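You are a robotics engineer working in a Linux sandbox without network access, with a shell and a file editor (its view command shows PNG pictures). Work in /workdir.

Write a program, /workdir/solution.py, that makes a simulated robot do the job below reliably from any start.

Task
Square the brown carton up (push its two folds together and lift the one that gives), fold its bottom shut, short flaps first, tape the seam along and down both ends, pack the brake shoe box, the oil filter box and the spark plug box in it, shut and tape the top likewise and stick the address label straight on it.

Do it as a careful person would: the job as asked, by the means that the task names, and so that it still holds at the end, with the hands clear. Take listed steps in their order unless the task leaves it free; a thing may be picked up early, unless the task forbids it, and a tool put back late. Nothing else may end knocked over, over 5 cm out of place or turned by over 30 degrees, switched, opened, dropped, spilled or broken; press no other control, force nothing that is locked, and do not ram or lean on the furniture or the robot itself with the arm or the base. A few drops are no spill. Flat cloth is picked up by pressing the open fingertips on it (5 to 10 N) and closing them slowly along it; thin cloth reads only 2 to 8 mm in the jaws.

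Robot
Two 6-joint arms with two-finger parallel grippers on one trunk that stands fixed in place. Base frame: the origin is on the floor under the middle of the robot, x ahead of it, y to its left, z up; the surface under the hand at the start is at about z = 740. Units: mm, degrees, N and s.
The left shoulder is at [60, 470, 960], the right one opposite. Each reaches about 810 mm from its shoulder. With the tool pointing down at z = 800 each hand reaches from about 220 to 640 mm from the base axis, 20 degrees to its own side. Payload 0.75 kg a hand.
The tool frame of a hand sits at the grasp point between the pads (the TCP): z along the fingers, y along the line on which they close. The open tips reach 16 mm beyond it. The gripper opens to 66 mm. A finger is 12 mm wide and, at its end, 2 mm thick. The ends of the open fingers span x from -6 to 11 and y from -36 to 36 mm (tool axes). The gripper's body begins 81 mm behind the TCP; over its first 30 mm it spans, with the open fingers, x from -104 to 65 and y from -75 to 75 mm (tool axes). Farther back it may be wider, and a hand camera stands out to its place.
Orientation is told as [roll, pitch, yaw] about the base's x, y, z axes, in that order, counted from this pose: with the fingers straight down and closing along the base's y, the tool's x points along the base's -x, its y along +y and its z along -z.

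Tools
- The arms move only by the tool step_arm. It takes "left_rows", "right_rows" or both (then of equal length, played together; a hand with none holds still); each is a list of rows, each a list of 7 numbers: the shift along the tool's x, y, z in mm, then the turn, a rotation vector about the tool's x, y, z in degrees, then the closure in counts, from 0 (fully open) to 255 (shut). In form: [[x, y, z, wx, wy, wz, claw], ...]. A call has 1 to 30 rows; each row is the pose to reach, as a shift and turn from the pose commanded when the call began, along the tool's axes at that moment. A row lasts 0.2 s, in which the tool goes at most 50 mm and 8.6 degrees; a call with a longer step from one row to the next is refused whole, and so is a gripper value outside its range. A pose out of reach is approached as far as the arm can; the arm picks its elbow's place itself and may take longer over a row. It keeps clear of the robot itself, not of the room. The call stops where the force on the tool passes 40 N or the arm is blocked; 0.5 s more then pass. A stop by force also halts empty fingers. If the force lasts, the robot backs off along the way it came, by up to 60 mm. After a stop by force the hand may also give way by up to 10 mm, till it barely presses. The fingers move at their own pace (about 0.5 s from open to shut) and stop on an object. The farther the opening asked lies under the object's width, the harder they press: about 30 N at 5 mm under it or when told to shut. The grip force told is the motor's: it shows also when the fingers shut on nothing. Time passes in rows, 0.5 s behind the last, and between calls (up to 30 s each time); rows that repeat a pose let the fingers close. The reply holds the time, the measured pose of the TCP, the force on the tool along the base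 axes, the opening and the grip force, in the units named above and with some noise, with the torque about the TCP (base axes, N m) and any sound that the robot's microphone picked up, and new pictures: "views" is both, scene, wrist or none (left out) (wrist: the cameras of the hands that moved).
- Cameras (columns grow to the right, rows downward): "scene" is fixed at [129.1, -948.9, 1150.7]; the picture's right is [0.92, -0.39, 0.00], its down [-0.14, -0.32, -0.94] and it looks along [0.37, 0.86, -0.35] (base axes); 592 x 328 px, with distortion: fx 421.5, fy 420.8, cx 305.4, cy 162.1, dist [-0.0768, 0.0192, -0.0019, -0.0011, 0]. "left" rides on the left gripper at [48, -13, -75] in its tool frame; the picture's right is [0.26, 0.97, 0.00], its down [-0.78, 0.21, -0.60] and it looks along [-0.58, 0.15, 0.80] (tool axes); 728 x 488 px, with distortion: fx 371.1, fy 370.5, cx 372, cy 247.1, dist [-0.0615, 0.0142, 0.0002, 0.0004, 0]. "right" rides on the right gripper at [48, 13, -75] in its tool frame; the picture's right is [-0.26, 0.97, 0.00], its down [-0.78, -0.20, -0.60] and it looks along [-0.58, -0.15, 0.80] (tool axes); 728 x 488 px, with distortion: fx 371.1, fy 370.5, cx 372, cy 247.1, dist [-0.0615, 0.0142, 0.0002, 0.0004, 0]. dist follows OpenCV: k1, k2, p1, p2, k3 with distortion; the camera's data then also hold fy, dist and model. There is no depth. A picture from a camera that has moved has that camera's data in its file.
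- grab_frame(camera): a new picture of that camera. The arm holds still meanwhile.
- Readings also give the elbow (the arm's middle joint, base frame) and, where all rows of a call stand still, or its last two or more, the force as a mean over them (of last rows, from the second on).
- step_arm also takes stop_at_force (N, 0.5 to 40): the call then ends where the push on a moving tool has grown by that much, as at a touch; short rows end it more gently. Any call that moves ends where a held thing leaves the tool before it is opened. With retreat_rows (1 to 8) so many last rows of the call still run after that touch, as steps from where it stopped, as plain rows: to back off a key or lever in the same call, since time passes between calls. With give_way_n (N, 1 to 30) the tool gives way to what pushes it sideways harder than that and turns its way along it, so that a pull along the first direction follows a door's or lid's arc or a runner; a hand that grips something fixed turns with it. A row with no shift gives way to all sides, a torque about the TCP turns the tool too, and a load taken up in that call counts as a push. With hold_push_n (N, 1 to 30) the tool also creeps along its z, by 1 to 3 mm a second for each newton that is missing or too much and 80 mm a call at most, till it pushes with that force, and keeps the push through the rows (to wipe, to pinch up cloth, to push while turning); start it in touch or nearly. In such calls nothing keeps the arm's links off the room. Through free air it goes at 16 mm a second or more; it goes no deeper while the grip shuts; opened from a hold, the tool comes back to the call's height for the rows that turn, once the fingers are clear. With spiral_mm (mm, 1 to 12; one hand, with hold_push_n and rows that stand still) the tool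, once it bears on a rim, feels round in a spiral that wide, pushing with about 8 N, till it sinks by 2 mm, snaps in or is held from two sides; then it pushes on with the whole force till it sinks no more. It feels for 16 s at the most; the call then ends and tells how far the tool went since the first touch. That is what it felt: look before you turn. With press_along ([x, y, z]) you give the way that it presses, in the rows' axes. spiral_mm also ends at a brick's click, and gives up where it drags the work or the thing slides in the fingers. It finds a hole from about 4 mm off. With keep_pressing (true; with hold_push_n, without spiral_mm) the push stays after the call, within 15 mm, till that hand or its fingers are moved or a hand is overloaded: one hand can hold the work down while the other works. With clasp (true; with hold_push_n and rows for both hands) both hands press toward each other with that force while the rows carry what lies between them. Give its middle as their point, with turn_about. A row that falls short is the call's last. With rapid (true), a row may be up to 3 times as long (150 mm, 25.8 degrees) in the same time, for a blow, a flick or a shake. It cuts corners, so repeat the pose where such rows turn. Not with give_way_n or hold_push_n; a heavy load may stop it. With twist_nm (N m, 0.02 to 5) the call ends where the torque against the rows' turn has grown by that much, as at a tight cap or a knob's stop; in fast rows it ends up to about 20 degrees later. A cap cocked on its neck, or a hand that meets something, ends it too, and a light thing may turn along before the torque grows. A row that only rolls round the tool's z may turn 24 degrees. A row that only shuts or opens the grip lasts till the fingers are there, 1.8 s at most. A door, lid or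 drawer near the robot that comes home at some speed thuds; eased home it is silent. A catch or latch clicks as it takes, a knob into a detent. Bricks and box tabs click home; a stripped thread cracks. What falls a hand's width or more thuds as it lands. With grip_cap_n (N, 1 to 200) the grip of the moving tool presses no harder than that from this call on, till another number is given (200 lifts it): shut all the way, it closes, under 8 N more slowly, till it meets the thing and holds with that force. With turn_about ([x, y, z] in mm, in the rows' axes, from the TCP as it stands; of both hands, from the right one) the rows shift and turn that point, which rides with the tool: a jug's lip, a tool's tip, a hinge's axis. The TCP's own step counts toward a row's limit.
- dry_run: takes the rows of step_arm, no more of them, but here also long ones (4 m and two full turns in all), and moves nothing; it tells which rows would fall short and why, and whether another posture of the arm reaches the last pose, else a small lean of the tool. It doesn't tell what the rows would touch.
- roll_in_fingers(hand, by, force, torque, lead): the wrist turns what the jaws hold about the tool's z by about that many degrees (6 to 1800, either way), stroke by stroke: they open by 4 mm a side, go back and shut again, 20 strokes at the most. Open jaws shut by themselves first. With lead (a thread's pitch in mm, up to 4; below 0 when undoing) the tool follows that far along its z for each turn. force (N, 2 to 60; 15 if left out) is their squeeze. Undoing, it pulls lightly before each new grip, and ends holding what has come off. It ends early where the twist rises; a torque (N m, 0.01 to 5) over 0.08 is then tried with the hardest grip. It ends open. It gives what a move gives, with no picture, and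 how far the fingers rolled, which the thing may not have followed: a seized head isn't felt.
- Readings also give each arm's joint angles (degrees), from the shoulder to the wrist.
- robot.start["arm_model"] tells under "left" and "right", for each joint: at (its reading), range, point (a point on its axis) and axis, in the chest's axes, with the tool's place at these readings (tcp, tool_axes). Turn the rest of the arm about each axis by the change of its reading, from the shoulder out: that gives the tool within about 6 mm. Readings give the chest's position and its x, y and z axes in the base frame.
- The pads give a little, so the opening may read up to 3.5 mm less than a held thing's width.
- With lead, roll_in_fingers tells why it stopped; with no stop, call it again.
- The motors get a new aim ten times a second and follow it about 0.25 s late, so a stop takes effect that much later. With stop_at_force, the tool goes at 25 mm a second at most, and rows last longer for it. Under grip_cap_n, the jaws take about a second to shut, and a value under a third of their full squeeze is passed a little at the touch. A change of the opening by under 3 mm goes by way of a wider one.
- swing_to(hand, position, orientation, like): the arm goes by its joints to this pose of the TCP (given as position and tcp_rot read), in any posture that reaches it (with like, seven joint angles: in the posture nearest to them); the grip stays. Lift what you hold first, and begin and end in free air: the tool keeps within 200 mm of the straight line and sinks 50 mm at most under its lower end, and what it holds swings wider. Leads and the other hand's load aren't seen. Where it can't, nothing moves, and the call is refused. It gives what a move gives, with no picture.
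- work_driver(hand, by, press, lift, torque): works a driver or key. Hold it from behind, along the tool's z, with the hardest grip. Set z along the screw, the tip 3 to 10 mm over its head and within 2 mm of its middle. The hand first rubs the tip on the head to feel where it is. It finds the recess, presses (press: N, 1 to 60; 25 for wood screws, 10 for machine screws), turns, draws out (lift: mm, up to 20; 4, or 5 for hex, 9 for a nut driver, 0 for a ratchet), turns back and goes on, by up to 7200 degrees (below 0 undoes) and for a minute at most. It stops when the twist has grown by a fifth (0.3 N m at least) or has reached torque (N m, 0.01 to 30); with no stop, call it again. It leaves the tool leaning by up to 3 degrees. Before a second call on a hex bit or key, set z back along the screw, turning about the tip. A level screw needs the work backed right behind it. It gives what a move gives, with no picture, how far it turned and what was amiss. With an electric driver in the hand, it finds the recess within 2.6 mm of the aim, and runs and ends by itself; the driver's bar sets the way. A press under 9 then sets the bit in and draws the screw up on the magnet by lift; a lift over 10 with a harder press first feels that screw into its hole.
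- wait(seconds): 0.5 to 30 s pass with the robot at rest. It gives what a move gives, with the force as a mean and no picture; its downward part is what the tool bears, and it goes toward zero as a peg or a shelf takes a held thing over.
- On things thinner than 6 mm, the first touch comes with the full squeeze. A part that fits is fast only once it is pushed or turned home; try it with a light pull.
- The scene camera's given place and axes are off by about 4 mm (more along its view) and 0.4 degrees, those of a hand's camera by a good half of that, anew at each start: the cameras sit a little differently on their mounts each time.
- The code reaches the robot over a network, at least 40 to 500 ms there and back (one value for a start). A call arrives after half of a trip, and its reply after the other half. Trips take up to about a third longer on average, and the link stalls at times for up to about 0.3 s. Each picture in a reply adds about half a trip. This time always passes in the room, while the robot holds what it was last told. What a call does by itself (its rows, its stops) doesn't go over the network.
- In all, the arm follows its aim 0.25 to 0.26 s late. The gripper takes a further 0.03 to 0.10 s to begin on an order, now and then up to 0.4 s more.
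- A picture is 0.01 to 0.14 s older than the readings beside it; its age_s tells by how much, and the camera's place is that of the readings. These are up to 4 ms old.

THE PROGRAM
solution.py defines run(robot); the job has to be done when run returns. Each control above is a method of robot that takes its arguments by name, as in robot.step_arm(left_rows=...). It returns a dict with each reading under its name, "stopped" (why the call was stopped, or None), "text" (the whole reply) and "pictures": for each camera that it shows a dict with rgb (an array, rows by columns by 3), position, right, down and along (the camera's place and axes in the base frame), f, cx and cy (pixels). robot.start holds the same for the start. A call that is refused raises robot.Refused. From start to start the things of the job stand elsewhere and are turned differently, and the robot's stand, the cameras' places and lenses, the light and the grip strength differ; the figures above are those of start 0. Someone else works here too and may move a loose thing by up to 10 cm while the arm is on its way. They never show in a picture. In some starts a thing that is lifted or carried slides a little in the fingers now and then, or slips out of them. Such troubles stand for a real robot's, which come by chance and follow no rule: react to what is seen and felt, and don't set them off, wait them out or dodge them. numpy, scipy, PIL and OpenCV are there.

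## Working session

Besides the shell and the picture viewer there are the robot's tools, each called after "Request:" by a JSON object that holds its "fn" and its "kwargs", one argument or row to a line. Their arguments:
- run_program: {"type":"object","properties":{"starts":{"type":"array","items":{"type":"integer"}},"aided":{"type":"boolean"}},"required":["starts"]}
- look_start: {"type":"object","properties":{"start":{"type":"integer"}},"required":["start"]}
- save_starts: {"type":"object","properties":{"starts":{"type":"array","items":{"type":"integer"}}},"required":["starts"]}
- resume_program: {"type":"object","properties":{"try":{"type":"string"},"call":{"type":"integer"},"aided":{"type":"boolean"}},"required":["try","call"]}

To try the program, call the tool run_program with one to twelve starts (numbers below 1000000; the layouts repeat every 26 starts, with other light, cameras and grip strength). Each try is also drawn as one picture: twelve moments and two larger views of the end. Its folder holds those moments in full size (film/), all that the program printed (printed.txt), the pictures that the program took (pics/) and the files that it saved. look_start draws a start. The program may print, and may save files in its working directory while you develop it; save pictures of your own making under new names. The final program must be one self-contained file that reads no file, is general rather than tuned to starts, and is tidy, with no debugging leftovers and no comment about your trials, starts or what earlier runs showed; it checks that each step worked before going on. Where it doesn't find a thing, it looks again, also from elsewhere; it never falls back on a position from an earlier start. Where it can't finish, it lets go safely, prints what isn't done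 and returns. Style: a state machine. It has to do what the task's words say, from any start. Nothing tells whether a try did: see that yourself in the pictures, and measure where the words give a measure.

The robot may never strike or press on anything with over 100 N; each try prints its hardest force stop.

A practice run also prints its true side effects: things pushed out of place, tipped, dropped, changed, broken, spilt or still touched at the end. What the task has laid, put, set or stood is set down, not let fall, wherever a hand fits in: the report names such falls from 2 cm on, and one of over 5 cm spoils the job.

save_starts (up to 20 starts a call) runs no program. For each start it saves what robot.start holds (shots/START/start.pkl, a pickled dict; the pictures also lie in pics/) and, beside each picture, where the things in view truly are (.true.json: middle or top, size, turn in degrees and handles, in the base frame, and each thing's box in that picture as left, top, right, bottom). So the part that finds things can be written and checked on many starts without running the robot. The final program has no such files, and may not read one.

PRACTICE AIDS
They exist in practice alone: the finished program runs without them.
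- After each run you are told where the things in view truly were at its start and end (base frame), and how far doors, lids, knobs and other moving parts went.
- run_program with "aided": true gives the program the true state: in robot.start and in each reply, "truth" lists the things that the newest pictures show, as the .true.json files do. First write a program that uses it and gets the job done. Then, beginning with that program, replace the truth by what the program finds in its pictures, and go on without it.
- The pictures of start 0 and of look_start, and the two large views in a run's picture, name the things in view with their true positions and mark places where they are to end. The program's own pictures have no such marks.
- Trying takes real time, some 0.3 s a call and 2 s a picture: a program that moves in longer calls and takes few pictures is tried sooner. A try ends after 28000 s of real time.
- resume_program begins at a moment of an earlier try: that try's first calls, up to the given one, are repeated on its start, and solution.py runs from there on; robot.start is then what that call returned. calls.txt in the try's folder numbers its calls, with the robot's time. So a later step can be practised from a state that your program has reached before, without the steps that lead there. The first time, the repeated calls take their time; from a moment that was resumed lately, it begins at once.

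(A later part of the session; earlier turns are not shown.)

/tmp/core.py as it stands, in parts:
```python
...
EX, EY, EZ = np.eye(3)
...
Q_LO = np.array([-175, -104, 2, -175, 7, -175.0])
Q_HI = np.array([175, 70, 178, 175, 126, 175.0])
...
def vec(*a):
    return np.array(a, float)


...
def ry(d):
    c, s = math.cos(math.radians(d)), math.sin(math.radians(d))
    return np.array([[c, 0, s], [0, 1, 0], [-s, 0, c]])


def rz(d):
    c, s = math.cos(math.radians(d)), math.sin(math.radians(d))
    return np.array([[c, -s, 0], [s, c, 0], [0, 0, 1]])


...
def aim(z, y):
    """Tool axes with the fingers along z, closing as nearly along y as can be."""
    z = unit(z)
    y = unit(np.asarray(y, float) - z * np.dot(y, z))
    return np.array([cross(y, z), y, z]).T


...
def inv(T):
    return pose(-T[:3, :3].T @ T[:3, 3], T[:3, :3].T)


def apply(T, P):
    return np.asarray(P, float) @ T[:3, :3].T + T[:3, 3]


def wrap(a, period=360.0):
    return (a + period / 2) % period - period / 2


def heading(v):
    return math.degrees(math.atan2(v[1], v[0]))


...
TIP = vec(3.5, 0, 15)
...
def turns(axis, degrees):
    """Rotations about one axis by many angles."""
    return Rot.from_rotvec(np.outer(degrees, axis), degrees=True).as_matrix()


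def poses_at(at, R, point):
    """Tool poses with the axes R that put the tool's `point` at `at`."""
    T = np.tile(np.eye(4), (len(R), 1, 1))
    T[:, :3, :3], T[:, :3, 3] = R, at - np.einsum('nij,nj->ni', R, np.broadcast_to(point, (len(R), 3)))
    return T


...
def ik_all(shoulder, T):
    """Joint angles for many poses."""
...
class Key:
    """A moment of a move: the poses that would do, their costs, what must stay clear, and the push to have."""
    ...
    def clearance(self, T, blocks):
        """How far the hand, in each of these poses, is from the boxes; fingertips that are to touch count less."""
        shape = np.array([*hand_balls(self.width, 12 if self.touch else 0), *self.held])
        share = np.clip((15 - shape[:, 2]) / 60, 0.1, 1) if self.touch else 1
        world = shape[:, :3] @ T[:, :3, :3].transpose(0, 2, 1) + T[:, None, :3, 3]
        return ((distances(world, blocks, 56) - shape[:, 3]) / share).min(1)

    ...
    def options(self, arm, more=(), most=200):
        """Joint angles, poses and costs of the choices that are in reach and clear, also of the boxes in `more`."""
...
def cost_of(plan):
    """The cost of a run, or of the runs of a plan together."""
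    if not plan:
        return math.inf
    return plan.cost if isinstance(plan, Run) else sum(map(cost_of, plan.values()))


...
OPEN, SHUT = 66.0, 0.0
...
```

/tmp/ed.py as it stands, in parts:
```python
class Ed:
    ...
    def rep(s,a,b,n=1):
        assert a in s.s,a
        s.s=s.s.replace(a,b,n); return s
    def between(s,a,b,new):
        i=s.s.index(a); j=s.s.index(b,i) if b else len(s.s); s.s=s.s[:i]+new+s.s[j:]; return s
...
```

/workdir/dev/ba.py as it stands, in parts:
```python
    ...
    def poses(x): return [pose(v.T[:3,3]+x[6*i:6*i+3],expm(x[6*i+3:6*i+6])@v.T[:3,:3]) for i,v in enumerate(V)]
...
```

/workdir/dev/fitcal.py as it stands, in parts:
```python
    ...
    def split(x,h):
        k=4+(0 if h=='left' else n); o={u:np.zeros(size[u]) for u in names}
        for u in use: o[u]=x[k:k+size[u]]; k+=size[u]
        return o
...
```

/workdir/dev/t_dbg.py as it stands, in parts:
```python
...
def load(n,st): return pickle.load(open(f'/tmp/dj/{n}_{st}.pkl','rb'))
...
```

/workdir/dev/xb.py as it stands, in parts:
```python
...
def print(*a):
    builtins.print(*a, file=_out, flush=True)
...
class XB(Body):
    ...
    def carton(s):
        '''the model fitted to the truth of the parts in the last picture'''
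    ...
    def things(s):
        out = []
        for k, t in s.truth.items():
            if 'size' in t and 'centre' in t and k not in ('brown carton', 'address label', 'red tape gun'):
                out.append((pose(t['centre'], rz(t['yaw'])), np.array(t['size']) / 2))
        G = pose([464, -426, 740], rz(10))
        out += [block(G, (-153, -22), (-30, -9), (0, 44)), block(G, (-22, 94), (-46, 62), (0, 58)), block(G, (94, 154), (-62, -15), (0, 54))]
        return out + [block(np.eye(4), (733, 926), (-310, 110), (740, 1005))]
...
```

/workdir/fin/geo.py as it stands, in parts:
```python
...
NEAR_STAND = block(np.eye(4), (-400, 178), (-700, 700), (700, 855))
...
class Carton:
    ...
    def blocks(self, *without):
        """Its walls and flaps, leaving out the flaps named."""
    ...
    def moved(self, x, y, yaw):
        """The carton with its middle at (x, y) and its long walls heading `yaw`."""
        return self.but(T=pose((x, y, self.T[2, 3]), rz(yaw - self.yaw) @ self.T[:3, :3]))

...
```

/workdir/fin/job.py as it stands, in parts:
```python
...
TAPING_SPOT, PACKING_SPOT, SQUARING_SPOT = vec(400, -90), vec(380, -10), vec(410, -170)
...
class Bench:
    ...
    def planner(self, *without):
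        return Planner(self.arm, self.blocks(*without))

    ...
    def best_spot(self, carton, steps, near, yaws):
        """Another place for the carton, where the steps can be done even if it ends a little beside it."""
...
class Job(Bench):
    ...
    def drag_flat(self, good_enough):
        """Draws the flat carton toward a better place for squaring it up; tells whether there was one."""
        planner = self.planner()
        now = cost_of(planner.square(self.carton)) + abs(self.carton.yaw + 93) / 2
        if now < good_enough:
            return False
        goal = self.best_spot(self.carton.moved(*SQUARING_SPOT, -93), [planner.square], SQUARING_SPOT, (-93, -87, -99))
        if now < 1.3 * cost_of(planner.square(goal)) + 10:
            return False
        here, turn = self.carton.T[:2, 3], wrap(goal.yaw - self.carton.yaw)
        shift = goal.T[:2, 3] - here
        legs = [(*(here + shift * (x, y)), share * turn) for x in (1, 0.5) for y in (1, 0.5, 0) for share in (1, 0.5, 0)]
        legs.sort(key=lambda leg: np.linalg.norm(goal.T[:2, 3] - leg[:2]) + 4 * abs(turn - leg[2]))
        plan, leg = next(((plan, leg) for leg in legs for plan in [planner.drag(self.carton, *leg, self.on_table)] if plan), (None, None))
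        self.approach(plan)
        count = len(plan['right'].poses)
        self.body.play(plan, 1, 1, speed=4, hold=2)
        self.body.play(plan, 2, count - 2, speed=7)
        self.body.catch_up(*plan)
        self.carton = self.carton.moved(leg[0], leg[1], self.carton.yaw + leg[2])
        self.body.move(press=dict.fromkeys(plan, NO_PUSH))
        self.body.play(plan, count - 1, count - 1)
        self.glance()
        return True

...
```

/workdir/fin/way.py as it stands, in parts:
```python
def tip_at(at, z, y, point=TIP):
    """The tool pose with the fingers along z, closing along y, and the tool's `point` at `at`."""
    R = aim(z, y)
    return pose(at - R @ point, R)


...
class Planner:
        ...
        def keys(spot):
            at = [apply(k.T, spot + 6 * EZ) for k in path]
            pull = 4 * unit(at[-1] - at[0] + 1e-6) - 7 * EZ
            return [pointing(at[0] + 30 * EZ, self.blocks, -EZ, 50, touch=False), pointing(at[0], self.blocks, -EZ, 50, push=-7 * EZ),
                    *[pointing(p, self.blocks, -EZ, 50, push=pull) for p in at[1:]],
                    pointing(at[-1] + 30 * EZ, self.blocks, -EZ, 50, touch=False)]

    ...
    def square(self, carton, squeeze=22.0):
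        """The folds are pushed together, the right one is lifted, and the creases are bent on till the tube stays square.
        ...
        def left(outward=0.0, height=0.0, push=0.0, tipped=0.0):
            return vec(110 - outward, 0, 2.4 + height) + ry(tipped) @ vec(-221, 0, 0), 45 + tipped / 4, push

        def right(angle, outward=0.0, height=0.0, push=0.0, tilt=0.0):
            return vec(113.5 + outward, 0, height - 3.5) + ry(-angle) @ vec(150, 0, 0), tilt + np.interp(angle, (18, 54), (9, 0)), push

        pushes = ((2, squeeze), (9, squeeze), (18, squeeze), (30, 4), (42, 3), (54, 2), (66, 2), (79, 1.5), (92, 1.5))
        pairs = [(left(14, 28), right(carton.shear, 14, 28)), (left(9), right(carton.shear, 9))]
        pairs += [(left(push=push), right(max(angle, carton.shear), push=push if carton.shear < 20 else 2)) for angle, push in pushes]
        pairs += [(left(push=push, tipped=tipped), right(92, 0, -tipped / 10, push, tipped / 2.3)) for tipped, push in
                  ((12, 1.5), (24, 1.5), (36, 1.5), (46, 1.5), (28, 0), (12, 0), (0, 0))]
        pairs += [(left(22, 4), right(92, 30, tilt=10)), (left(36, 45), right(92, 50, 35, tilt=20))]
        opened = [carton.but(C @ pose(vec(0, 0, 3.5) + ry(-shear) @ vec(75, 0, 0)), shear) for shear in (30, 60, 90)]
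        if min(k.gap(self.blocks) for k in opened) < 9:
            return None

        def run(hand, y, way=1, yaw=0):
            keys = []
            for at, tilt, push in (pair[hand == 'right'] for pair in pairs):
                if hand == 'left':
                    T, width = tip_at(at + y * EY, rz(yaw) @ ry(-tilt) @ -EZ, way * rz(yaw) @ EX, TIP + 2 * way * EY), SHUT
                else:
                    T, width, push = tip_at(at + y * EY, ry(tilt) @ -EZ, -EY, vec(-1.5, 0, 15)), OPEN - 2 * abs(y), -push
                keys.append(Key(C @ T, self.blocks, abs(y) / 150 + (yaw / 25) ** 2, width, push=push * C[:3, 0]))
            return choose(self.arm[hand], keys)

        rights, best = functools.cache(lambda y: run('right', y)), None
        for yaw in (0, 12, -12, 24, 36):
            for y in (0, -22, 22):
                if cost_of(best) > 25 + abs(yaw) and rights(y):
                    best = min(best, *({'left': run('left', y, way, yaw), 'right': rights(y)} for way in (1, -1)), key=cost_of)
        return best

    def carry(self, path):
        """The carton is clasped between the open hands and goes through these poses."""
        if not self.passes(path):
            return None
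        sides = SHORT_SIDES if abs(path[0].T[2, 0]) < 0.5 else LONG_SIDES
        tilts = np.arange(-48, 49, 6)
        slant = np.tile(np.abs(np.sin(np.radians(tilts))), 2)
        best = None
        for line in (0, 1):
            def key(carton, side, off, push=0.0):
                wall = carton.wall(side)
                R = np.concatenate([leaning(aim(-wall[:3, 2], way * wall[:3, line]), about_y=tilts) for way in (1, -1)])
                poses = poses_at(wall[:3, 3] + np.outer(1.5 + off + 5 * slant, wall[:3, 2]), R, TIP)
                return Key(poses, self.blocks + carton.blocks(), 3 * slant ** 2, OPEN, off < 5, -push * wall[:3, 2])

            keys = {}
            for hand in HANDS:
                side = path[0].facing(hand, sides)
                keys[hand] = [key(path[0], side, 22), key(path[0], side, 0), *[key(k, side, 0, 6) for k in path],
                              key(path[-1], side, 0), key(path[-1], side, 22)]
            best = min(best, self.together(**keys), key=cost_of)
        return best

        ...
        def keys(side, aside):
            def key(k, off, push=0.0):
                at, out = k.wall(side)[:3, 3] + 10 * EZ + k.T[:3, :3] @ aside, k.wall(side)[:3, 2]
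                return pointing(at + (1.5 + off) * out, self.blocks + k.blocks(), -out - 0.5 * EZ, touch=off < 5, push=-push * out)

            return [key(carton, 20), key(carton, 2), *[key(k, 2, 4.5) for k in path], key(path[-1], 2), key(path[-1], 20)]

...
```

```bash
cd /workdir/dev; cat > t_tmp.py <<'E'
exec(open('/workdir/dev/dck.py').read().split("if __name__")[0])
import sys
_choose=choose
def why(arm,keys):
    out=[]
    for i,key in enumerate(keys):
        if len(key.options(arm)[0]): continue
        q=ik_all(arm.shoulder,key.poses)[0]; lo,hi=q-arm.offset-Q_LO,Q_HI-q+arm.offset
        room=np.minimum(lo,hi); room[2]=min(room[2],q[2]-22)
        if room.min()<=3.5: out.append(f'{i}:q{room.argmin()+1}={q[room.argmin()]:.0f}')
        else:
            g={n[:5]:key.clearance(key.poses,t.blocks())[0] for n,t in J.things.items()}; g['stand']=key.clearance(key.poses,[NEAR_STAND])[0]
            n=min(g,key=g.get); out.append(f'{i}:{n}{g[n]:.0f}')
    return ' '.join(out[:3]+out[3:][-2:])
def choose(arm,keys,*a,**k):
    r=_choose(arm,keys,*a,**k); T=keys[3].poses[0]
    y=apply(inv(K.T),T[:3,3]+16*T[:3,2])[1]
    print('   ',arm.hand,f'y{y:.0f} yaw{wrap(heading(T[:3,2])-K.yaw):.0f} xz{T[2,0]:.1f}',f'{r.cost:.0f}' if r else why(arm,keys)); return r
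for seed,at in ((116,(380,-165,-93)),(147,(380,-260,-93))):
    J=pickle.load(open(f'/tmp/dj/{seed}_fail.pkl','rb'))
    for a in J.arm.values(): a.whim=0
    K=J.carton.moved(*at); print(seed); J.planner().square(K)
E
timeout 500 python3 t_tmp.py; sed -n '/^def hand_balls/,/^def link_blocks/p' ../fin/geo.py
```

```text
116
    right y0 yaw-180 xz-0.2 0:tape -23 1:tape -18 2:tape -11 3:tape -2
    right y-22 yaw-180 xz-0.2 0:tape -28 1:tape -20 2:tape -12 3:tape -4
    right y22 yaw-180 xz-0.2 0:tape -26 1:tape -20 2:tape -13 3:tape -4
147
    right y0 yaw-180 xz-0.2 17
    left y-4 yaw0 xz0.0 0:q6=-176 1:q6=-173 2:q6=-175 18:addre-27 19:q6=-173
    left y4 yaw0 xz0.0 0:label-31 1:label-31 2:label-31 18:label-32 19:addre-22
    right y-22 yaw-180 xz-0.2 11
    left y-25 yaw0 xz0.0 0:q6=-172 1:addre-23 2:q6=-171 18:addre-23 19:addre-22
    left y-18 yaw0 xz0.0 0:addre-24 1:addre-24 2:addre-24 18:addre-25 19:addre-22
    right y22 yaw-180 xz-0.2 19
    left y18 yaw0 xz0.0 0:q6=-179 1:q6=-177 2:q6=-179 18:q6=-174 19:q6=-176
    left y26 yaw0 xz0.0 0:label-32 1:label-45 2:label-45 18:label-49 19:addre-15
    left y-4 yaw12 xz0.0 0:q6=-179 1:q6=-173 2:q6=-177 18:label-24 19:q6=-176
    left y3 yaw12 xz0.0 0:addre-23 1:addre-23 2:addre-23 18:addre-26 19:addre-22
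    left y-26 yaw12 xz0.0 0:q6=-173 1:addre-14 2:q6=-171 18:addre-25 19:q6=-171
    left y-19 yaw12 xz0.0 0:addre-19 1:addre-21 2:addre-19 18:addre-24 19:addre-19
    left y18 yaw12 xz0.0 0:q6=176 1:q6=-179 2:q6=177 18:q6=-175 19:q6=180
    left y25 yaw12 xz0.0 0:label-27 1:label-31 2:label-29 18:label-30 19:addre-22
    left y-3 yaw-12 xz0.0 0:q6=-173 1:q6=-171 2:q6=-174 18:label-39 19:q6=-171
    left y4 yaw-12 xz0.0 0:label-32 1:label-45 2:label-40 18:label-49 19:addre-15
    left y-25 yaw-12 xz0.0 0:q6=-170 1:addre-29 2:q6=-170 18:addre-30 19:addre-22
    left y-18 yaw-12 xz0.0 0:label-32 1:label-35 2:label-35 18:label-37 19:addre-22
    left y19 yaw-12 xz0.0 0:q6=-176 1:q6=-175 2:q6=-177 18:q6=-172 19:q6=-173
    left y26 yaw-12 xz0.0 0:label-32 1:label-45 2:label-43 18:label-49 19:label-15
    left y-3 yaw24 xz0.0 0:q6=176 1:q6=-172 2:q6=-180 18:q5=10 19:q6=-179
    left y3 yaw24 xz-0.0 0:q5=11 1:q5=10 2:q5=10 18:q5=11 19:addre-15
    left y-25 yaw24 xz0.0 0:q5=8 1:q5=8 2:q5=8 18:q5=9 19:q5=10
    left y-19 yaw24 xz-0.0 0:q5=9 1:q5=9 2:q5=8 18:q5=10 19:q5=10
    left y19 yaw24 xz0.0 0:addre-21 1:q6=176 2:label-22 18:q6=-176 19:addre-18
    left y25 yaw24 xz-0.0 0:addre-26 1:addre-27 2:addre-27 18:addre-28 19:addre-22
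    left y-3 yaw36 xz0.0 0:q5=2 1:q5=2 2:q5=2 18:q5=3 19:q5=0
    left y2 yaw36 xz-0.0 0:q5=1 1:q5=1 2:q5=1 18:q5=2 19:q5=1
    left y-25 yaw36 xz0.0 0:q5=3 1:q5=4 2:q5=4 18:q5=5 19:q5=2
    left y-20 yaw36 xz-0.0 0:q5=2 1:q5=4 2:q5=3 18:q5=5 19:q5=2
    left y19 yaw36 xz0.0 0:q5=3 1:q5=1 2:q5=3 18:q5=1 19:q5=3
    left y24 yaw36 xz-0.0 0:q5=3 1:q5=1 2:q5=3 18:q5=1 19:q5=3
def hand_balls(width, skip):
    """The hand as balls, without the last `skip` mm of the fingertips."""
    found = [ball for part in HAND_PARTS for ball in balls(np.array(part, float).T)]
    for along in (1, 7, 14, 22, 32, 44, 58, 75):
        if along > skip:
            r, s = np.interp(along, FINGER_ALONG, FINGER_THICK) / 2, along / 73
            found += [(x, side * (width / 2 + 0.087 * along + r), 15 - along, r) for side in (-1, 1)
                      for x in np.linspace(r - 1.5 - 26.5 * s, 8.5 + 21.5 * s - r, 2 if along < 20 else 3)]
    return np.array(found)


def hand_blocks(T, width):
    fingers = [((-14, 18), (-width / 2 - 14, width / 2 + 14), (-20, 15)),
               ((-28, 30), (-width / 2 - 28, width / 2 + 28), (-78, -20))]
    return [block(T, *part) for part in HAND_PARTS + fingers]


def link_blocks(shoulder, q):
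```

```bash
cd /workdir/dev; python3 - <<'E'
from ed import *
with Ed('way.py') as e:
    e.between("        def run(hand, y, way=1, yaw=0):","        rights, best =",'''        def left_run(y, way, yaw):
            keys, rolls = [], np.array([0, -6, 6, -12, 12])
            for (at, tilt, push), _ in pairs:
                R = aim(rz(yaw) @ ry(-tilt) @ -EZ, way * rz(yaw) @ EX) @ turns(EZ, rolls)
                keys.append(Key(C @ poses_at(at + y * EY, R, TIP + 2 * way * EY), self.blocks,
                                abs(y) / 150 + (yaw / 25) ** 2 + (rolls / 9) ** 2, SHUT, push=push * C[:3, 0]))
            return choose(self.arm['left'], keys)

        @functools.cache
        def right_run(y):
            return choose(self.arm['right'], [Key(C @ tip_at(at + y * EY, ry(tilt) @ -EZ, -EY, vec(-1.5, 0, 15)), self.blocks,
                                                  abs(y) / 150, OPEN - 2 * abs(y), push=-push * C[:3, 0]) for _, (at, tilt, push) in pairs])

''')
    e.between("        rights, best =","    def carry(self, path)",'''        best = None
        for yaw, y in itertools.product((0, 12, -12, 24, 36), (0, -22, 22)):
            if cost_of(best) > 25 + abs(yaw) and right_run(y):
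                best = min(best, *({'left': left_run(y, way, yaw), 'right': right_run(y)} for way in (1, -1)), key=cost_of)
        return best

''')
    e.rep("[(left(22, 4), right(92, 30, tilt=10)), (left(36, 45), right(92, 50, 35, tilt=20))]","[(left(15, 6), right(92, 30, tilt=10)), (left(25, 50), right(92, 50, 35, tilt=20))]")
with Ed('job.py') as e:
    e.rep('''        goal = self.best_spot(self.carton.moved(*SQUARING_SPOT, -93), [planner.square], SQUARING_SPOT, (-93, -87, -99))
''','''        try:
            goal = self.best_spot(self.carton.moved(*SQUARING_SPOT, -93), [planner.square], SQUARING_SPOT, (-93, -87, -99))
        except Trouble:
            return False
''')
E
cat > t_tmp.py <<'E'
exec(open('/workdir/dev/dck.py').read().split("if __name__")[0])
import sys
def info(p):
    if not p: return '     -      '
    T=p['left'].poses[3]; return f"{p['left'].cost:3.0f}+{p['right'].cost:3.0f}@{wrap(heading(T[:3,2])-K.yaw):3.0f} "
for seed,ys in ((116,(-130,-145,-160,-175)),(147,(-190,-210,-230,-250,-270,-290))):
    J=pickle.load(open(f'/tmp/dj/{seed}_fail.pkl','rb'))
    for a in J.arm.values(): a.whim=0
    P=J.planner(); blocks=J.blocks(); t=time.time()
    for yaw in (-99,-93,-87):
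        for y in ys:
            row=[]
            for x in (315,330,345,360,380,400):
                K=k=J.carton.moved(x,y,yaw)
                row.append(info(P.square(k)))
            print(seed,yaw,y,' '.join(row),flush=True)
    print(time.time()-t)
E
timeout 500 python3 t_tmp.py
```

```text
116 -99 -130      -            -            -            -            -            -      
116 -99 -145      -            -            -            -            -            -      
116 -99 -160      -        71+ 11@ 24   76+ 10@ 24       -            -            -      
116 -99 -175      -        30+ 11@ 12   52+ 11@ 24       -            -            -      
116 -93 -130  95+  9@-12       -            -            -            -            -      
116 -93 -145  62+ 10@-12   46+ 14@  0       -            -            -            -      
116 -93 -160  39+ 10@-12   21+ 18@  0       -            -            -            -      
116 -93 -175  26+ 10@-12   17+ 21@  0       -            -            -            -      
116 -87 -130  66+  7@-12   47+ 13@-12   72+ 11@ 36  117+ 11@ 36  206+ 13@ 36       -      
116 -87 -145  25+ 25@-12   40+ 22@  0  208+ 18@ 36       -            -            -      
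116 -87 -160      -            -            -            -            -            -      
116 -87 -175      -            -            -            -            -            -      
7.915845632553101
147 -99 -190      -            -            -            -            -            -      
147 -99 -210      -            -            -            -            -            -      
147 -99 -230      -            -            -            -            -            -      
147 -99 -250      -            -            -            -            -            -      
147 -99 -270      -            -            -            -            -            -      
147 -99 -290      -            -            -            -            -            -      
147 -93 -190 102+ 12@ 36  154+ 11@ 12       -            -            -            -      
147 -93 -210 116+ 12@  0  158+ 11@ 12       -            -            -            -      
147 -93 -230 119+ 12@  0  168+ 11@ 12       -            -            -            -      
147 -93 -250  97+ 12@  0       -            -            -            -            -      
147 -93 -270  76+ 12@-12       -            -            -            -            -      
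147 -93 -290  43+ 23@  0       -            -            -            -            -      
147 -87 -190      -            -            -            -            -            -      
147 -87 -210  98+  7@ 36  109+  6@ 36   95+ 10@ 36  148+  9@ 36       -            -      
147 -87 -230 108+  7@ 36  121+  7@ 36  106+ 10@ 36  228+  9@ 12       -            -      
147 -87 -250 116+  7@ 36  117+ 10@-12  116+ 10@ 36       -            -            -      
147 -87 -270  62+ 14@-12  140+ 15@  0       -            -            -            -      
147 -87 -290      -            -            -            -            -            -      
17.0649836063385
```

```bash
cd /workdir/dev; ls; wc -l ../fin/*.py; cat build.sh
```

```text
ba.py
base.py
budget.py
build.sh
c.sh
cal.py
cal0.py
cal1.py
cal2.py
cal3.py
cal4.py
ck.py
ck_state.py
dck.py
design.py
det.sh
dry.py
dry2.py
dry3.py
e1.py
e1b.py
e_a.py
e_cal.py
e_gun.py
e_gun2.py
e_hand.py
e_s.py
e_sq.py
e_sq2.py
e_sq3.py
e_sq4.py
e_tape.py
ed.py
f.sh
fitcal.py
fitsag.py
geo.py
kin.py
last.sh
lay.py
lib.py
mk.sh
mont.py
mot.py
nose.py
o.sh
obj.py
per.py
pln.py
pt.py
pv.py
rl.py
sift_test.py
stop.py
t_dbg.py
t_flip.py
t_flip2.py
t_go.py
t_gun.py
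t_gun2.py
t_hold.py
t_hold2.py
t_lab.py
t_map.py
t_survey.py
t_tape.py
t_tmp.py
t_tmp2.py
tools.py
top.py
truth
vis.py
wrap.py
xb.py
xbot.py
xc.py
xf.py
xg.py
xs.py
zoom.py
    23 ../fin/cal.py
   233 ../fin/eye.py
   199 ../fin/geo.py
   871 ../fin/job.py
   166 ../fin/kin.py
   231 ../fin/mot.py
    73 ../fin/obj.py
   243 ../fin/per.py
   152 ../fin/pln.py
    32 ../fin/vis.py
   430 ../fin/way.py
  2653 total
#!/bin/bash
# build.sh [extra dev files] -> solution.py
cd /workdir/fin; cat kin.py vis.py geo.py pln.py mot.py per.py cal.py obj.py eye.py way.py job.py > /tmp/core.py
cd /workdir/dev; cat /tmp/core.py "$@" > ../solution.py; python3 -m py_compile ../solution.py
```

```bash
cd /workdir/dev; cat dry3.py | head -150; cat wrap.py
```

```text
# noisy dry run with the real run loop: dry3.py starts (layout = n % 26, seed = n)
exec(open('/workdir/dev/dry2.py').read().split("if __name__")[0])
import io,contextlib as cl
class Noisy(Dry):
    def survey(s):
        for a in s.arm.values():
            a.offset=np.clip(s.rng.normal(0,1,6),-1.8,1.8)*vec(.9,.5,.4,2.7,1.4,1.9); a.adopt()
        r=super().survey(); d=pose((*s.rng.normal(0,2.5,2),0))
        s.carton=s.carton.but(d@s.carton.T); s.things={n:t.at(d@t.T) for n,t in s.things.items()}; s.gun_left=s.gun_home=s.things[GUN_NAME].T
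        s.hang=s.rng.uniform(67,84); return r
    def glance(s,*a,**k):
        if not any(a.press.any() for a in s.arm.values()): s.carton=s.carton.but(shifted(s.carton.T,s.rng.normal(0,1,3)*(3,3,1.2)))
        return super().glance(*a,**k)
    def see_gun(s,doubt=(5,)):
        if doubt[0]==8 and s.hold[3]==75: s.hold[3]=s.hang
        else: s.hold[3]=min(s.hold[3]+s.rng.uniform(0,1),90)
        return super().see_gun()
    def leave_gun(s):
        super().leave_gun(); s.things[GUN_NAME]=GUN.at(shifted(s.gun_home,s.rng.normal(0,1,3)*(7,4,1))); s.gun_left=s.things[GUN_NAME].T
    def enter(s,state):
        if state.__name__==s.when:
            s.when=None; name=list(BOXES)[s.rng.integers(3)]
            for _ in range(30):
                b=s.things[name].at(shifted(s.things[name].T,(*s.rng.uniform(-70,70,2),s.rng.uniform(-20,20))))
                if s.on_table(b.rim()).min()>10 and distances(b.rim(),s.blocks(name)+s.carton.blocks()+[ROBOT_STAND],50,-1e9).min()>20:
                    s.things[name]=b; s.line+=f' MOVED{name[0]}{b.T[:2,3].round()}'; raise Trouble('moved')
        return super().enter(state)
    def fails(s,state,why):
        tb=traceback.extract_tb(why.__traceback__) if isinstance(why,Exception) else []
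        if str(why)!='moved': s.line+=f'\n      !{state.__name__}: {why!r:.90} '+'>'.join(f'{f.name}:{f.lineno}' for f in tb[3:] if f.name!='need')+'\n     '
        pickle.dump(s,open(f'/tmp/dj/{s.seed}_fail.pkl','wb')); s.troubles[state.__name__]+=1
def one(n):
    R=Fake(n%26); J=R.job=Noisy(R); J.n=n%26; J.seed=n; J.rng=np.random.default_rng(n); J.line=''; t=time.time()
    J.when=[None,None,'square','stand','flip','spread'][J.rng.integers(6)]
    out=io.StringIO()
    with cl.redirect_stdout(out): J.run(J.survey)
    line=J.line.replace(' survey make_ro',' ').replace(' make_ro','').replace(' check_t','').replace(' fold_sh fold_lo tape',' F').replace(' turn tape','').replace(' stick_l press_l finish','')
    import re; line=re.sub(r'<-?\d+,-?\d+,\d+>','',line)
    print(n,f'({n%26})','OK' if not J.undone() else 'FAILED',f'sim {R.t:.0f} cpu {time.time()-t:.0f}',line,flush=True)
PATIENCE=4
if __name__=='__main__':
    from multiprocessing import Pool
    with Pool(int(os.environ.get("NP",2))) as p: p.map(one,[int(a) for a in sys.argv[1:] if a[0]!='-'],1)


# ---- dev wrapper (not part of the final program)
import pickle, zlib, base64, io, time, traceback, sys
np.set_printoptions(suppress=True, precision=1, linewidth=200)
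LOG = open('out.txt', 'w'); DET = open('det.txt', 'w')
PATIENCE = 3
STOP_AT = globals().get('STOP_AT'); CK = globals().get('CK')
def log(*a): print(*a, file=LOG, flush=True); print(*a, file=DET, flush=True)
class D: n = 0; t = 0; truth = {}; fresh = {}; robot = None; pics = []
class Pk(pickle.Pickler):
    def persistent_id(s, o):
        if isinstance(o, type) and globals().get(o.__name__) is o: return o.__name__
        if o is D.robot: return 'ROBOT'
class Un(pickle.Unpickler):
    def persistent_load(s, p): return D.robot if p == 'ROBOT' else globals()[p]
def dump(o, name):
    f = io.BytesIO(); Pk(f).dump(o); open(name, 'wb').write(zlib.compress(f.getvalue()))
_call, _look, _fit_carton, _fit_hold, _locate = Body.call, Eyes.look, fit_carton, fit_hold, locate
def call(s, name, **a):
    try: r = _call(s, name, **a)
    except NoWay as e: log('  REFUSED', str(e)[:200]); raise
    D.n += 1; D.t = r.get('t', D.t)
    if name == 'grab_frame':
        for t in r.get('truth') or []: D.truth[t['name']] = D.fresh[t['name']] = t
    else:
        D.fresh = {}
        hs = [h for h in HANDS if h + '_rows' in a or a.get('hand') == h]
        who = '>'.join(f'{f.name}:{f.lineno}' for f in traceback.extract_stack()[:-1] if f.name not in ('call', 'send', 'run', 'enter', '<module>', 'play') and 'solution' in f.filename)
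        snd = ' '.join(l for l in r['text'].splitlines() if l.startswith('heard'))
        D.pending = (hs, f'{D.n} t{D.t:.0f} {who} rows{len(a.get(hs[0] + "_rows", []))} {snd} {r["stopped"] or ""}', r)
        odd = [l for l in r['text'].splitlines() if 'joints allow' not in l and not l.startswith(('left_', 'right_', 't:', 'chest', 'heard', 'stopped', 'stops so far'))]
        if odd and globals().get('ODD', 1): print('   TEXT', ' // '.join(odd)[:400], file=DET)
        if r['stopped']: log(f'  #{D.n} STOP {r["stopped"][:110]} in {who}')
        D.body = s
    return r
D.pending = None
def flush():
    if D.pending:
        hs, line, r = D.pending; D.pending = None
        print(line, *[f'| {h[0]} at{apply(D.body.arm[h].actual, D.body.arm[h].point).round()} lag{D.body.arm[h].lag()} p{D.body.arm[h].press} F{np.round(r[h + "_force"])} w{D.body.arm[h].width}' for h in hs], file=DET, flush=True)
def call2(s, name, **a):
    flush(); return call(s, name, **a)
Body.call = call2
def look(s, c):
    v = _look(s, c); v.n = D.n
    dump(dict(n=D.n, camera=c, T=v.T, robot=v.robot, open=getattr(v, 'open', 0), q=getattr(v, 'q', 0), truth=dict(D.fresh),
              tool={h: (a.actual, a.width) for h, a in s.body.arm.items()}, carton=D.job.carton, things=D.job.things, packed=D.job.packed, hold=D.job.hold), f'v{D.n:03d}.pk')
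    return v
Eyes.look = look
def kerr(k):
    out = []
    for name, t in D.fresh.items():
        w = name.split()
        if name == 'brown carton': out.insert(0, f'front{k.wall("front")[:3, 3] - t["centre"]}')
        elif name == 'brown carton left wall': out.append(f'shear {k.shear:.0f}/{t["now"]:.0f}')
        elif name == 'brown carton back wall': out.insert(0, f'back{k.wall("back")[:3, 3] - t["centre"]}')
        elif name.endswith('flap') and (w[3] == 'top') == (k.T[2, 1] > 0): out.append(f'{w[2][0]}{w[3][0]} {k.flaps[w[2], TOP if w[3] == "top" else BOTTOM]:.0f}/{t["now"]:.0f}')
    return f'({k.T[0, 3]:.0f},{k.T[1, 3]:.0f},{k.yaw:.0f}) ' + ' '.join(out)
def terr(name, th):
    t = D.truth.get('red tape gun' if name == GUN_NAME else name)
    return f'{name[:5]}{th.T[:2, 3].round()}' + (f'{np.append(th.T[:2, 3] - t["centre"][:2], wrap(heading(th.T[:3, 0]) - t["yaw"], 90))}' if t and 'yaw' in t else '')
def fit_carton(views, carton, around, radius=0.0):
    k, f = _fit_carton(views, carton, around, radius)
    if len(views) > 1 or radius: log(f'  #{D.n} fit_carton r{radius} {f.support:.2f} n{f.count} moved {k.T[:2, 3] - carton.T[:2, 3]} {wrap(k.yaw - carton.yaw):.0f}', kerr(k))
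    return k, f
def locate(views, thing, *a):
    t, f = _locate(views, thing, *a)
    if thing.looks is FLAT_LABEL.looks: log(f'  #{D.n} label {f.support:.2f} n{f.count} shift', (inv(thing.T) @ t.T)[:2, 3], f'{wrap(heading(t.T[:3, 0]) - heading(thing.T[:3, 0])):.1f}')
    return t, f
def fit_hold(view, tool, width, hold, doubt):
    h, f = _fit_hold(view, tool, width, hold, doubt); t = D.fresh.get('red tape gun')
    log(f'  #{D.n} hold {h} {f.support:.2f} n{f.count}', (apply(tool @ gun_in_hand(h), (0, 0, 29)) - t['centre']) if t else ''); return h, f
_span = Job.span
def span(s):
    r = _span(s); log(f'  #{D.n} span {r:.1f}'); return r
Job.span = span
_sight = Bench.sight
def sight(s, name, hand):
    r = _sight(s, name, hand); log(f'  #{D.n} sight', terr(name, s.thing(name)), 'NONE' if r is None else ''); return r
Bench.sight = sight
_strayed = strayed
def strayed(views, thing, around):
    r = _strayed(views, thing, around)
    if r: log(f'  #{D.n} STRAYED', thing.T[:2, 3], r.T[:2, 3])
    return r
def enter(s, state):
    flush(); name = state.__name__
    dump((s, name, D.n), f'ck{D.n:03d}_{name}.pk'); log(f'#{D.n} t{D.t:.0f} cpu{time.process_time():.0f} == {name}')
    if STOP_AT and STOP_AT(s, name): raise SystemExit
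    try: return state()
    except Trouble as e:
        log(f'  #{D.n} TROUBLE', e, '>'.join(f'{f.name}:{f.lineno}' for f in traceback.extract_tb(sys.exc_info()[2])[1:])); raise
    except Exception: log('  CRASH', traceback.format_exc()[-700:]); raise
    finally:
        if name == 'survey' and s.carton: D.fresh = D.truth; log('  ', kerr(s.carton)[:70], *[terr(n, t) for n, t in s.things.items() if n != LABEL_NAME])
Job.enter = enter
def run(robot):
    D.robot = robot
    if CK: job, name, D.n = Un(io.BytesIO(zlib.decompress(base64.b64decode(CK)))).load()
    else: job, name = Job(robot), 'survey'
    D.job = job
    try: globals().get('EXPERIMENT', lambda j, n: j.run(getattr(j, n)))(job, name)
    except SystemExit: pass
    except Exception: log(traceback.format_exc()[-900:])
    flush(); log(f'#{D.n} t{D.t:.0f} cpu{time.process_time():.0f} END')
```

```bash
cd /workdir/dev; ./build.sh wrap.py; time timeout 570 python3 dry3.py 116 147 153 121 2>&1 | cut -c1-600
```

```text
147 (17) FAILED sim 619 cpu 101  (bl)(sl) square[drag 352,-208,-88]<44s> stand[to 334,-172,-90] fold_sh[slide 360,-150,-107] fold_lo tape turn[slide 380,-150,73] flip
      !flip: Trouble('there is no place where the arms can work on the carton') flip:672>tip_over:71>tip_over:255>best_spot:185
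      flip
      !flip: Trouble('there is no place where the arms can work on the carton') flip:672>tip_over:71>tip_over:255>best_spot:185
      flip
      !flip: Trouble('there is no place where the arms can work on the carton') flip:672>tip_over:71>tip_over:255>best_spot:185
      flip
      !flip: Trouble('there is no place where the arms can work on the carton') flip:672>tip_over:71>tip_over:255>best_spot:185
     
153 (23) FAILED sim 635 cpu 60  (ol)(sl) square[drag 350,-234,-93] stand[to 345,-162,-91] fold_sh[slide 380,-150,-107] fold_lo tape turn[slide 380,-150,73] MOVEDs[517. 188.] flip
      !flip: Trouble('there is no place where the arms can work on the carton') flip:672>tip_over:71>tip_over:255>best_spot:185
      flip
      !flip: Trouble('there is no place where the arms can work on the carton') flip:672>tip_over:71>tip_over:255>best_spot:185
      flip
      !flip: Trouble('there is no place where the arms can work on the carton') flip:672>tip_over:71>tip_over:255>best_spot:185
     
116 (12) OK sim 1152 cpu 167  (sl) square[drag 332,-149,-91]<31s> stand[to 327,-112,-91] F turn[slide 400,-90,73] flip[to 328,-108,90]<26s> spread[slide 360,-30,70] pack(bl) pack(ol) pack(sl) pack F turn[slide 400,-90,-107] take_la
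121 (17) FAILED sim 605 cpu 80  (bl)(sl) square[drag 343,-210,-86]<40s> stand[to 333,-134,-87] F turn[slide 380,-150,73] flip
      !flip: Trouble('there is no place where the arms can work on the carton') flip:672>tip_over:71>tip_over:255>best_spot:185
      flip
      !flip: Trouble('there is no place where the arms can work on the carton') flip:672>tip_over:71>tip_over:255>best_spot:185
      flip
      !flip: Trouble('there is no place where the arms can work on the carton') flip:672>tip_over:71>tip_over:255>best_spot:185
      flip
      !flip: Trouble('there is no place where the arms can work on the carton') flip:672>tip_over:71>tip_over:255>best_spot:185
     
real	4m1.088s
user	6m40.104s
sys	0m4.504s
```

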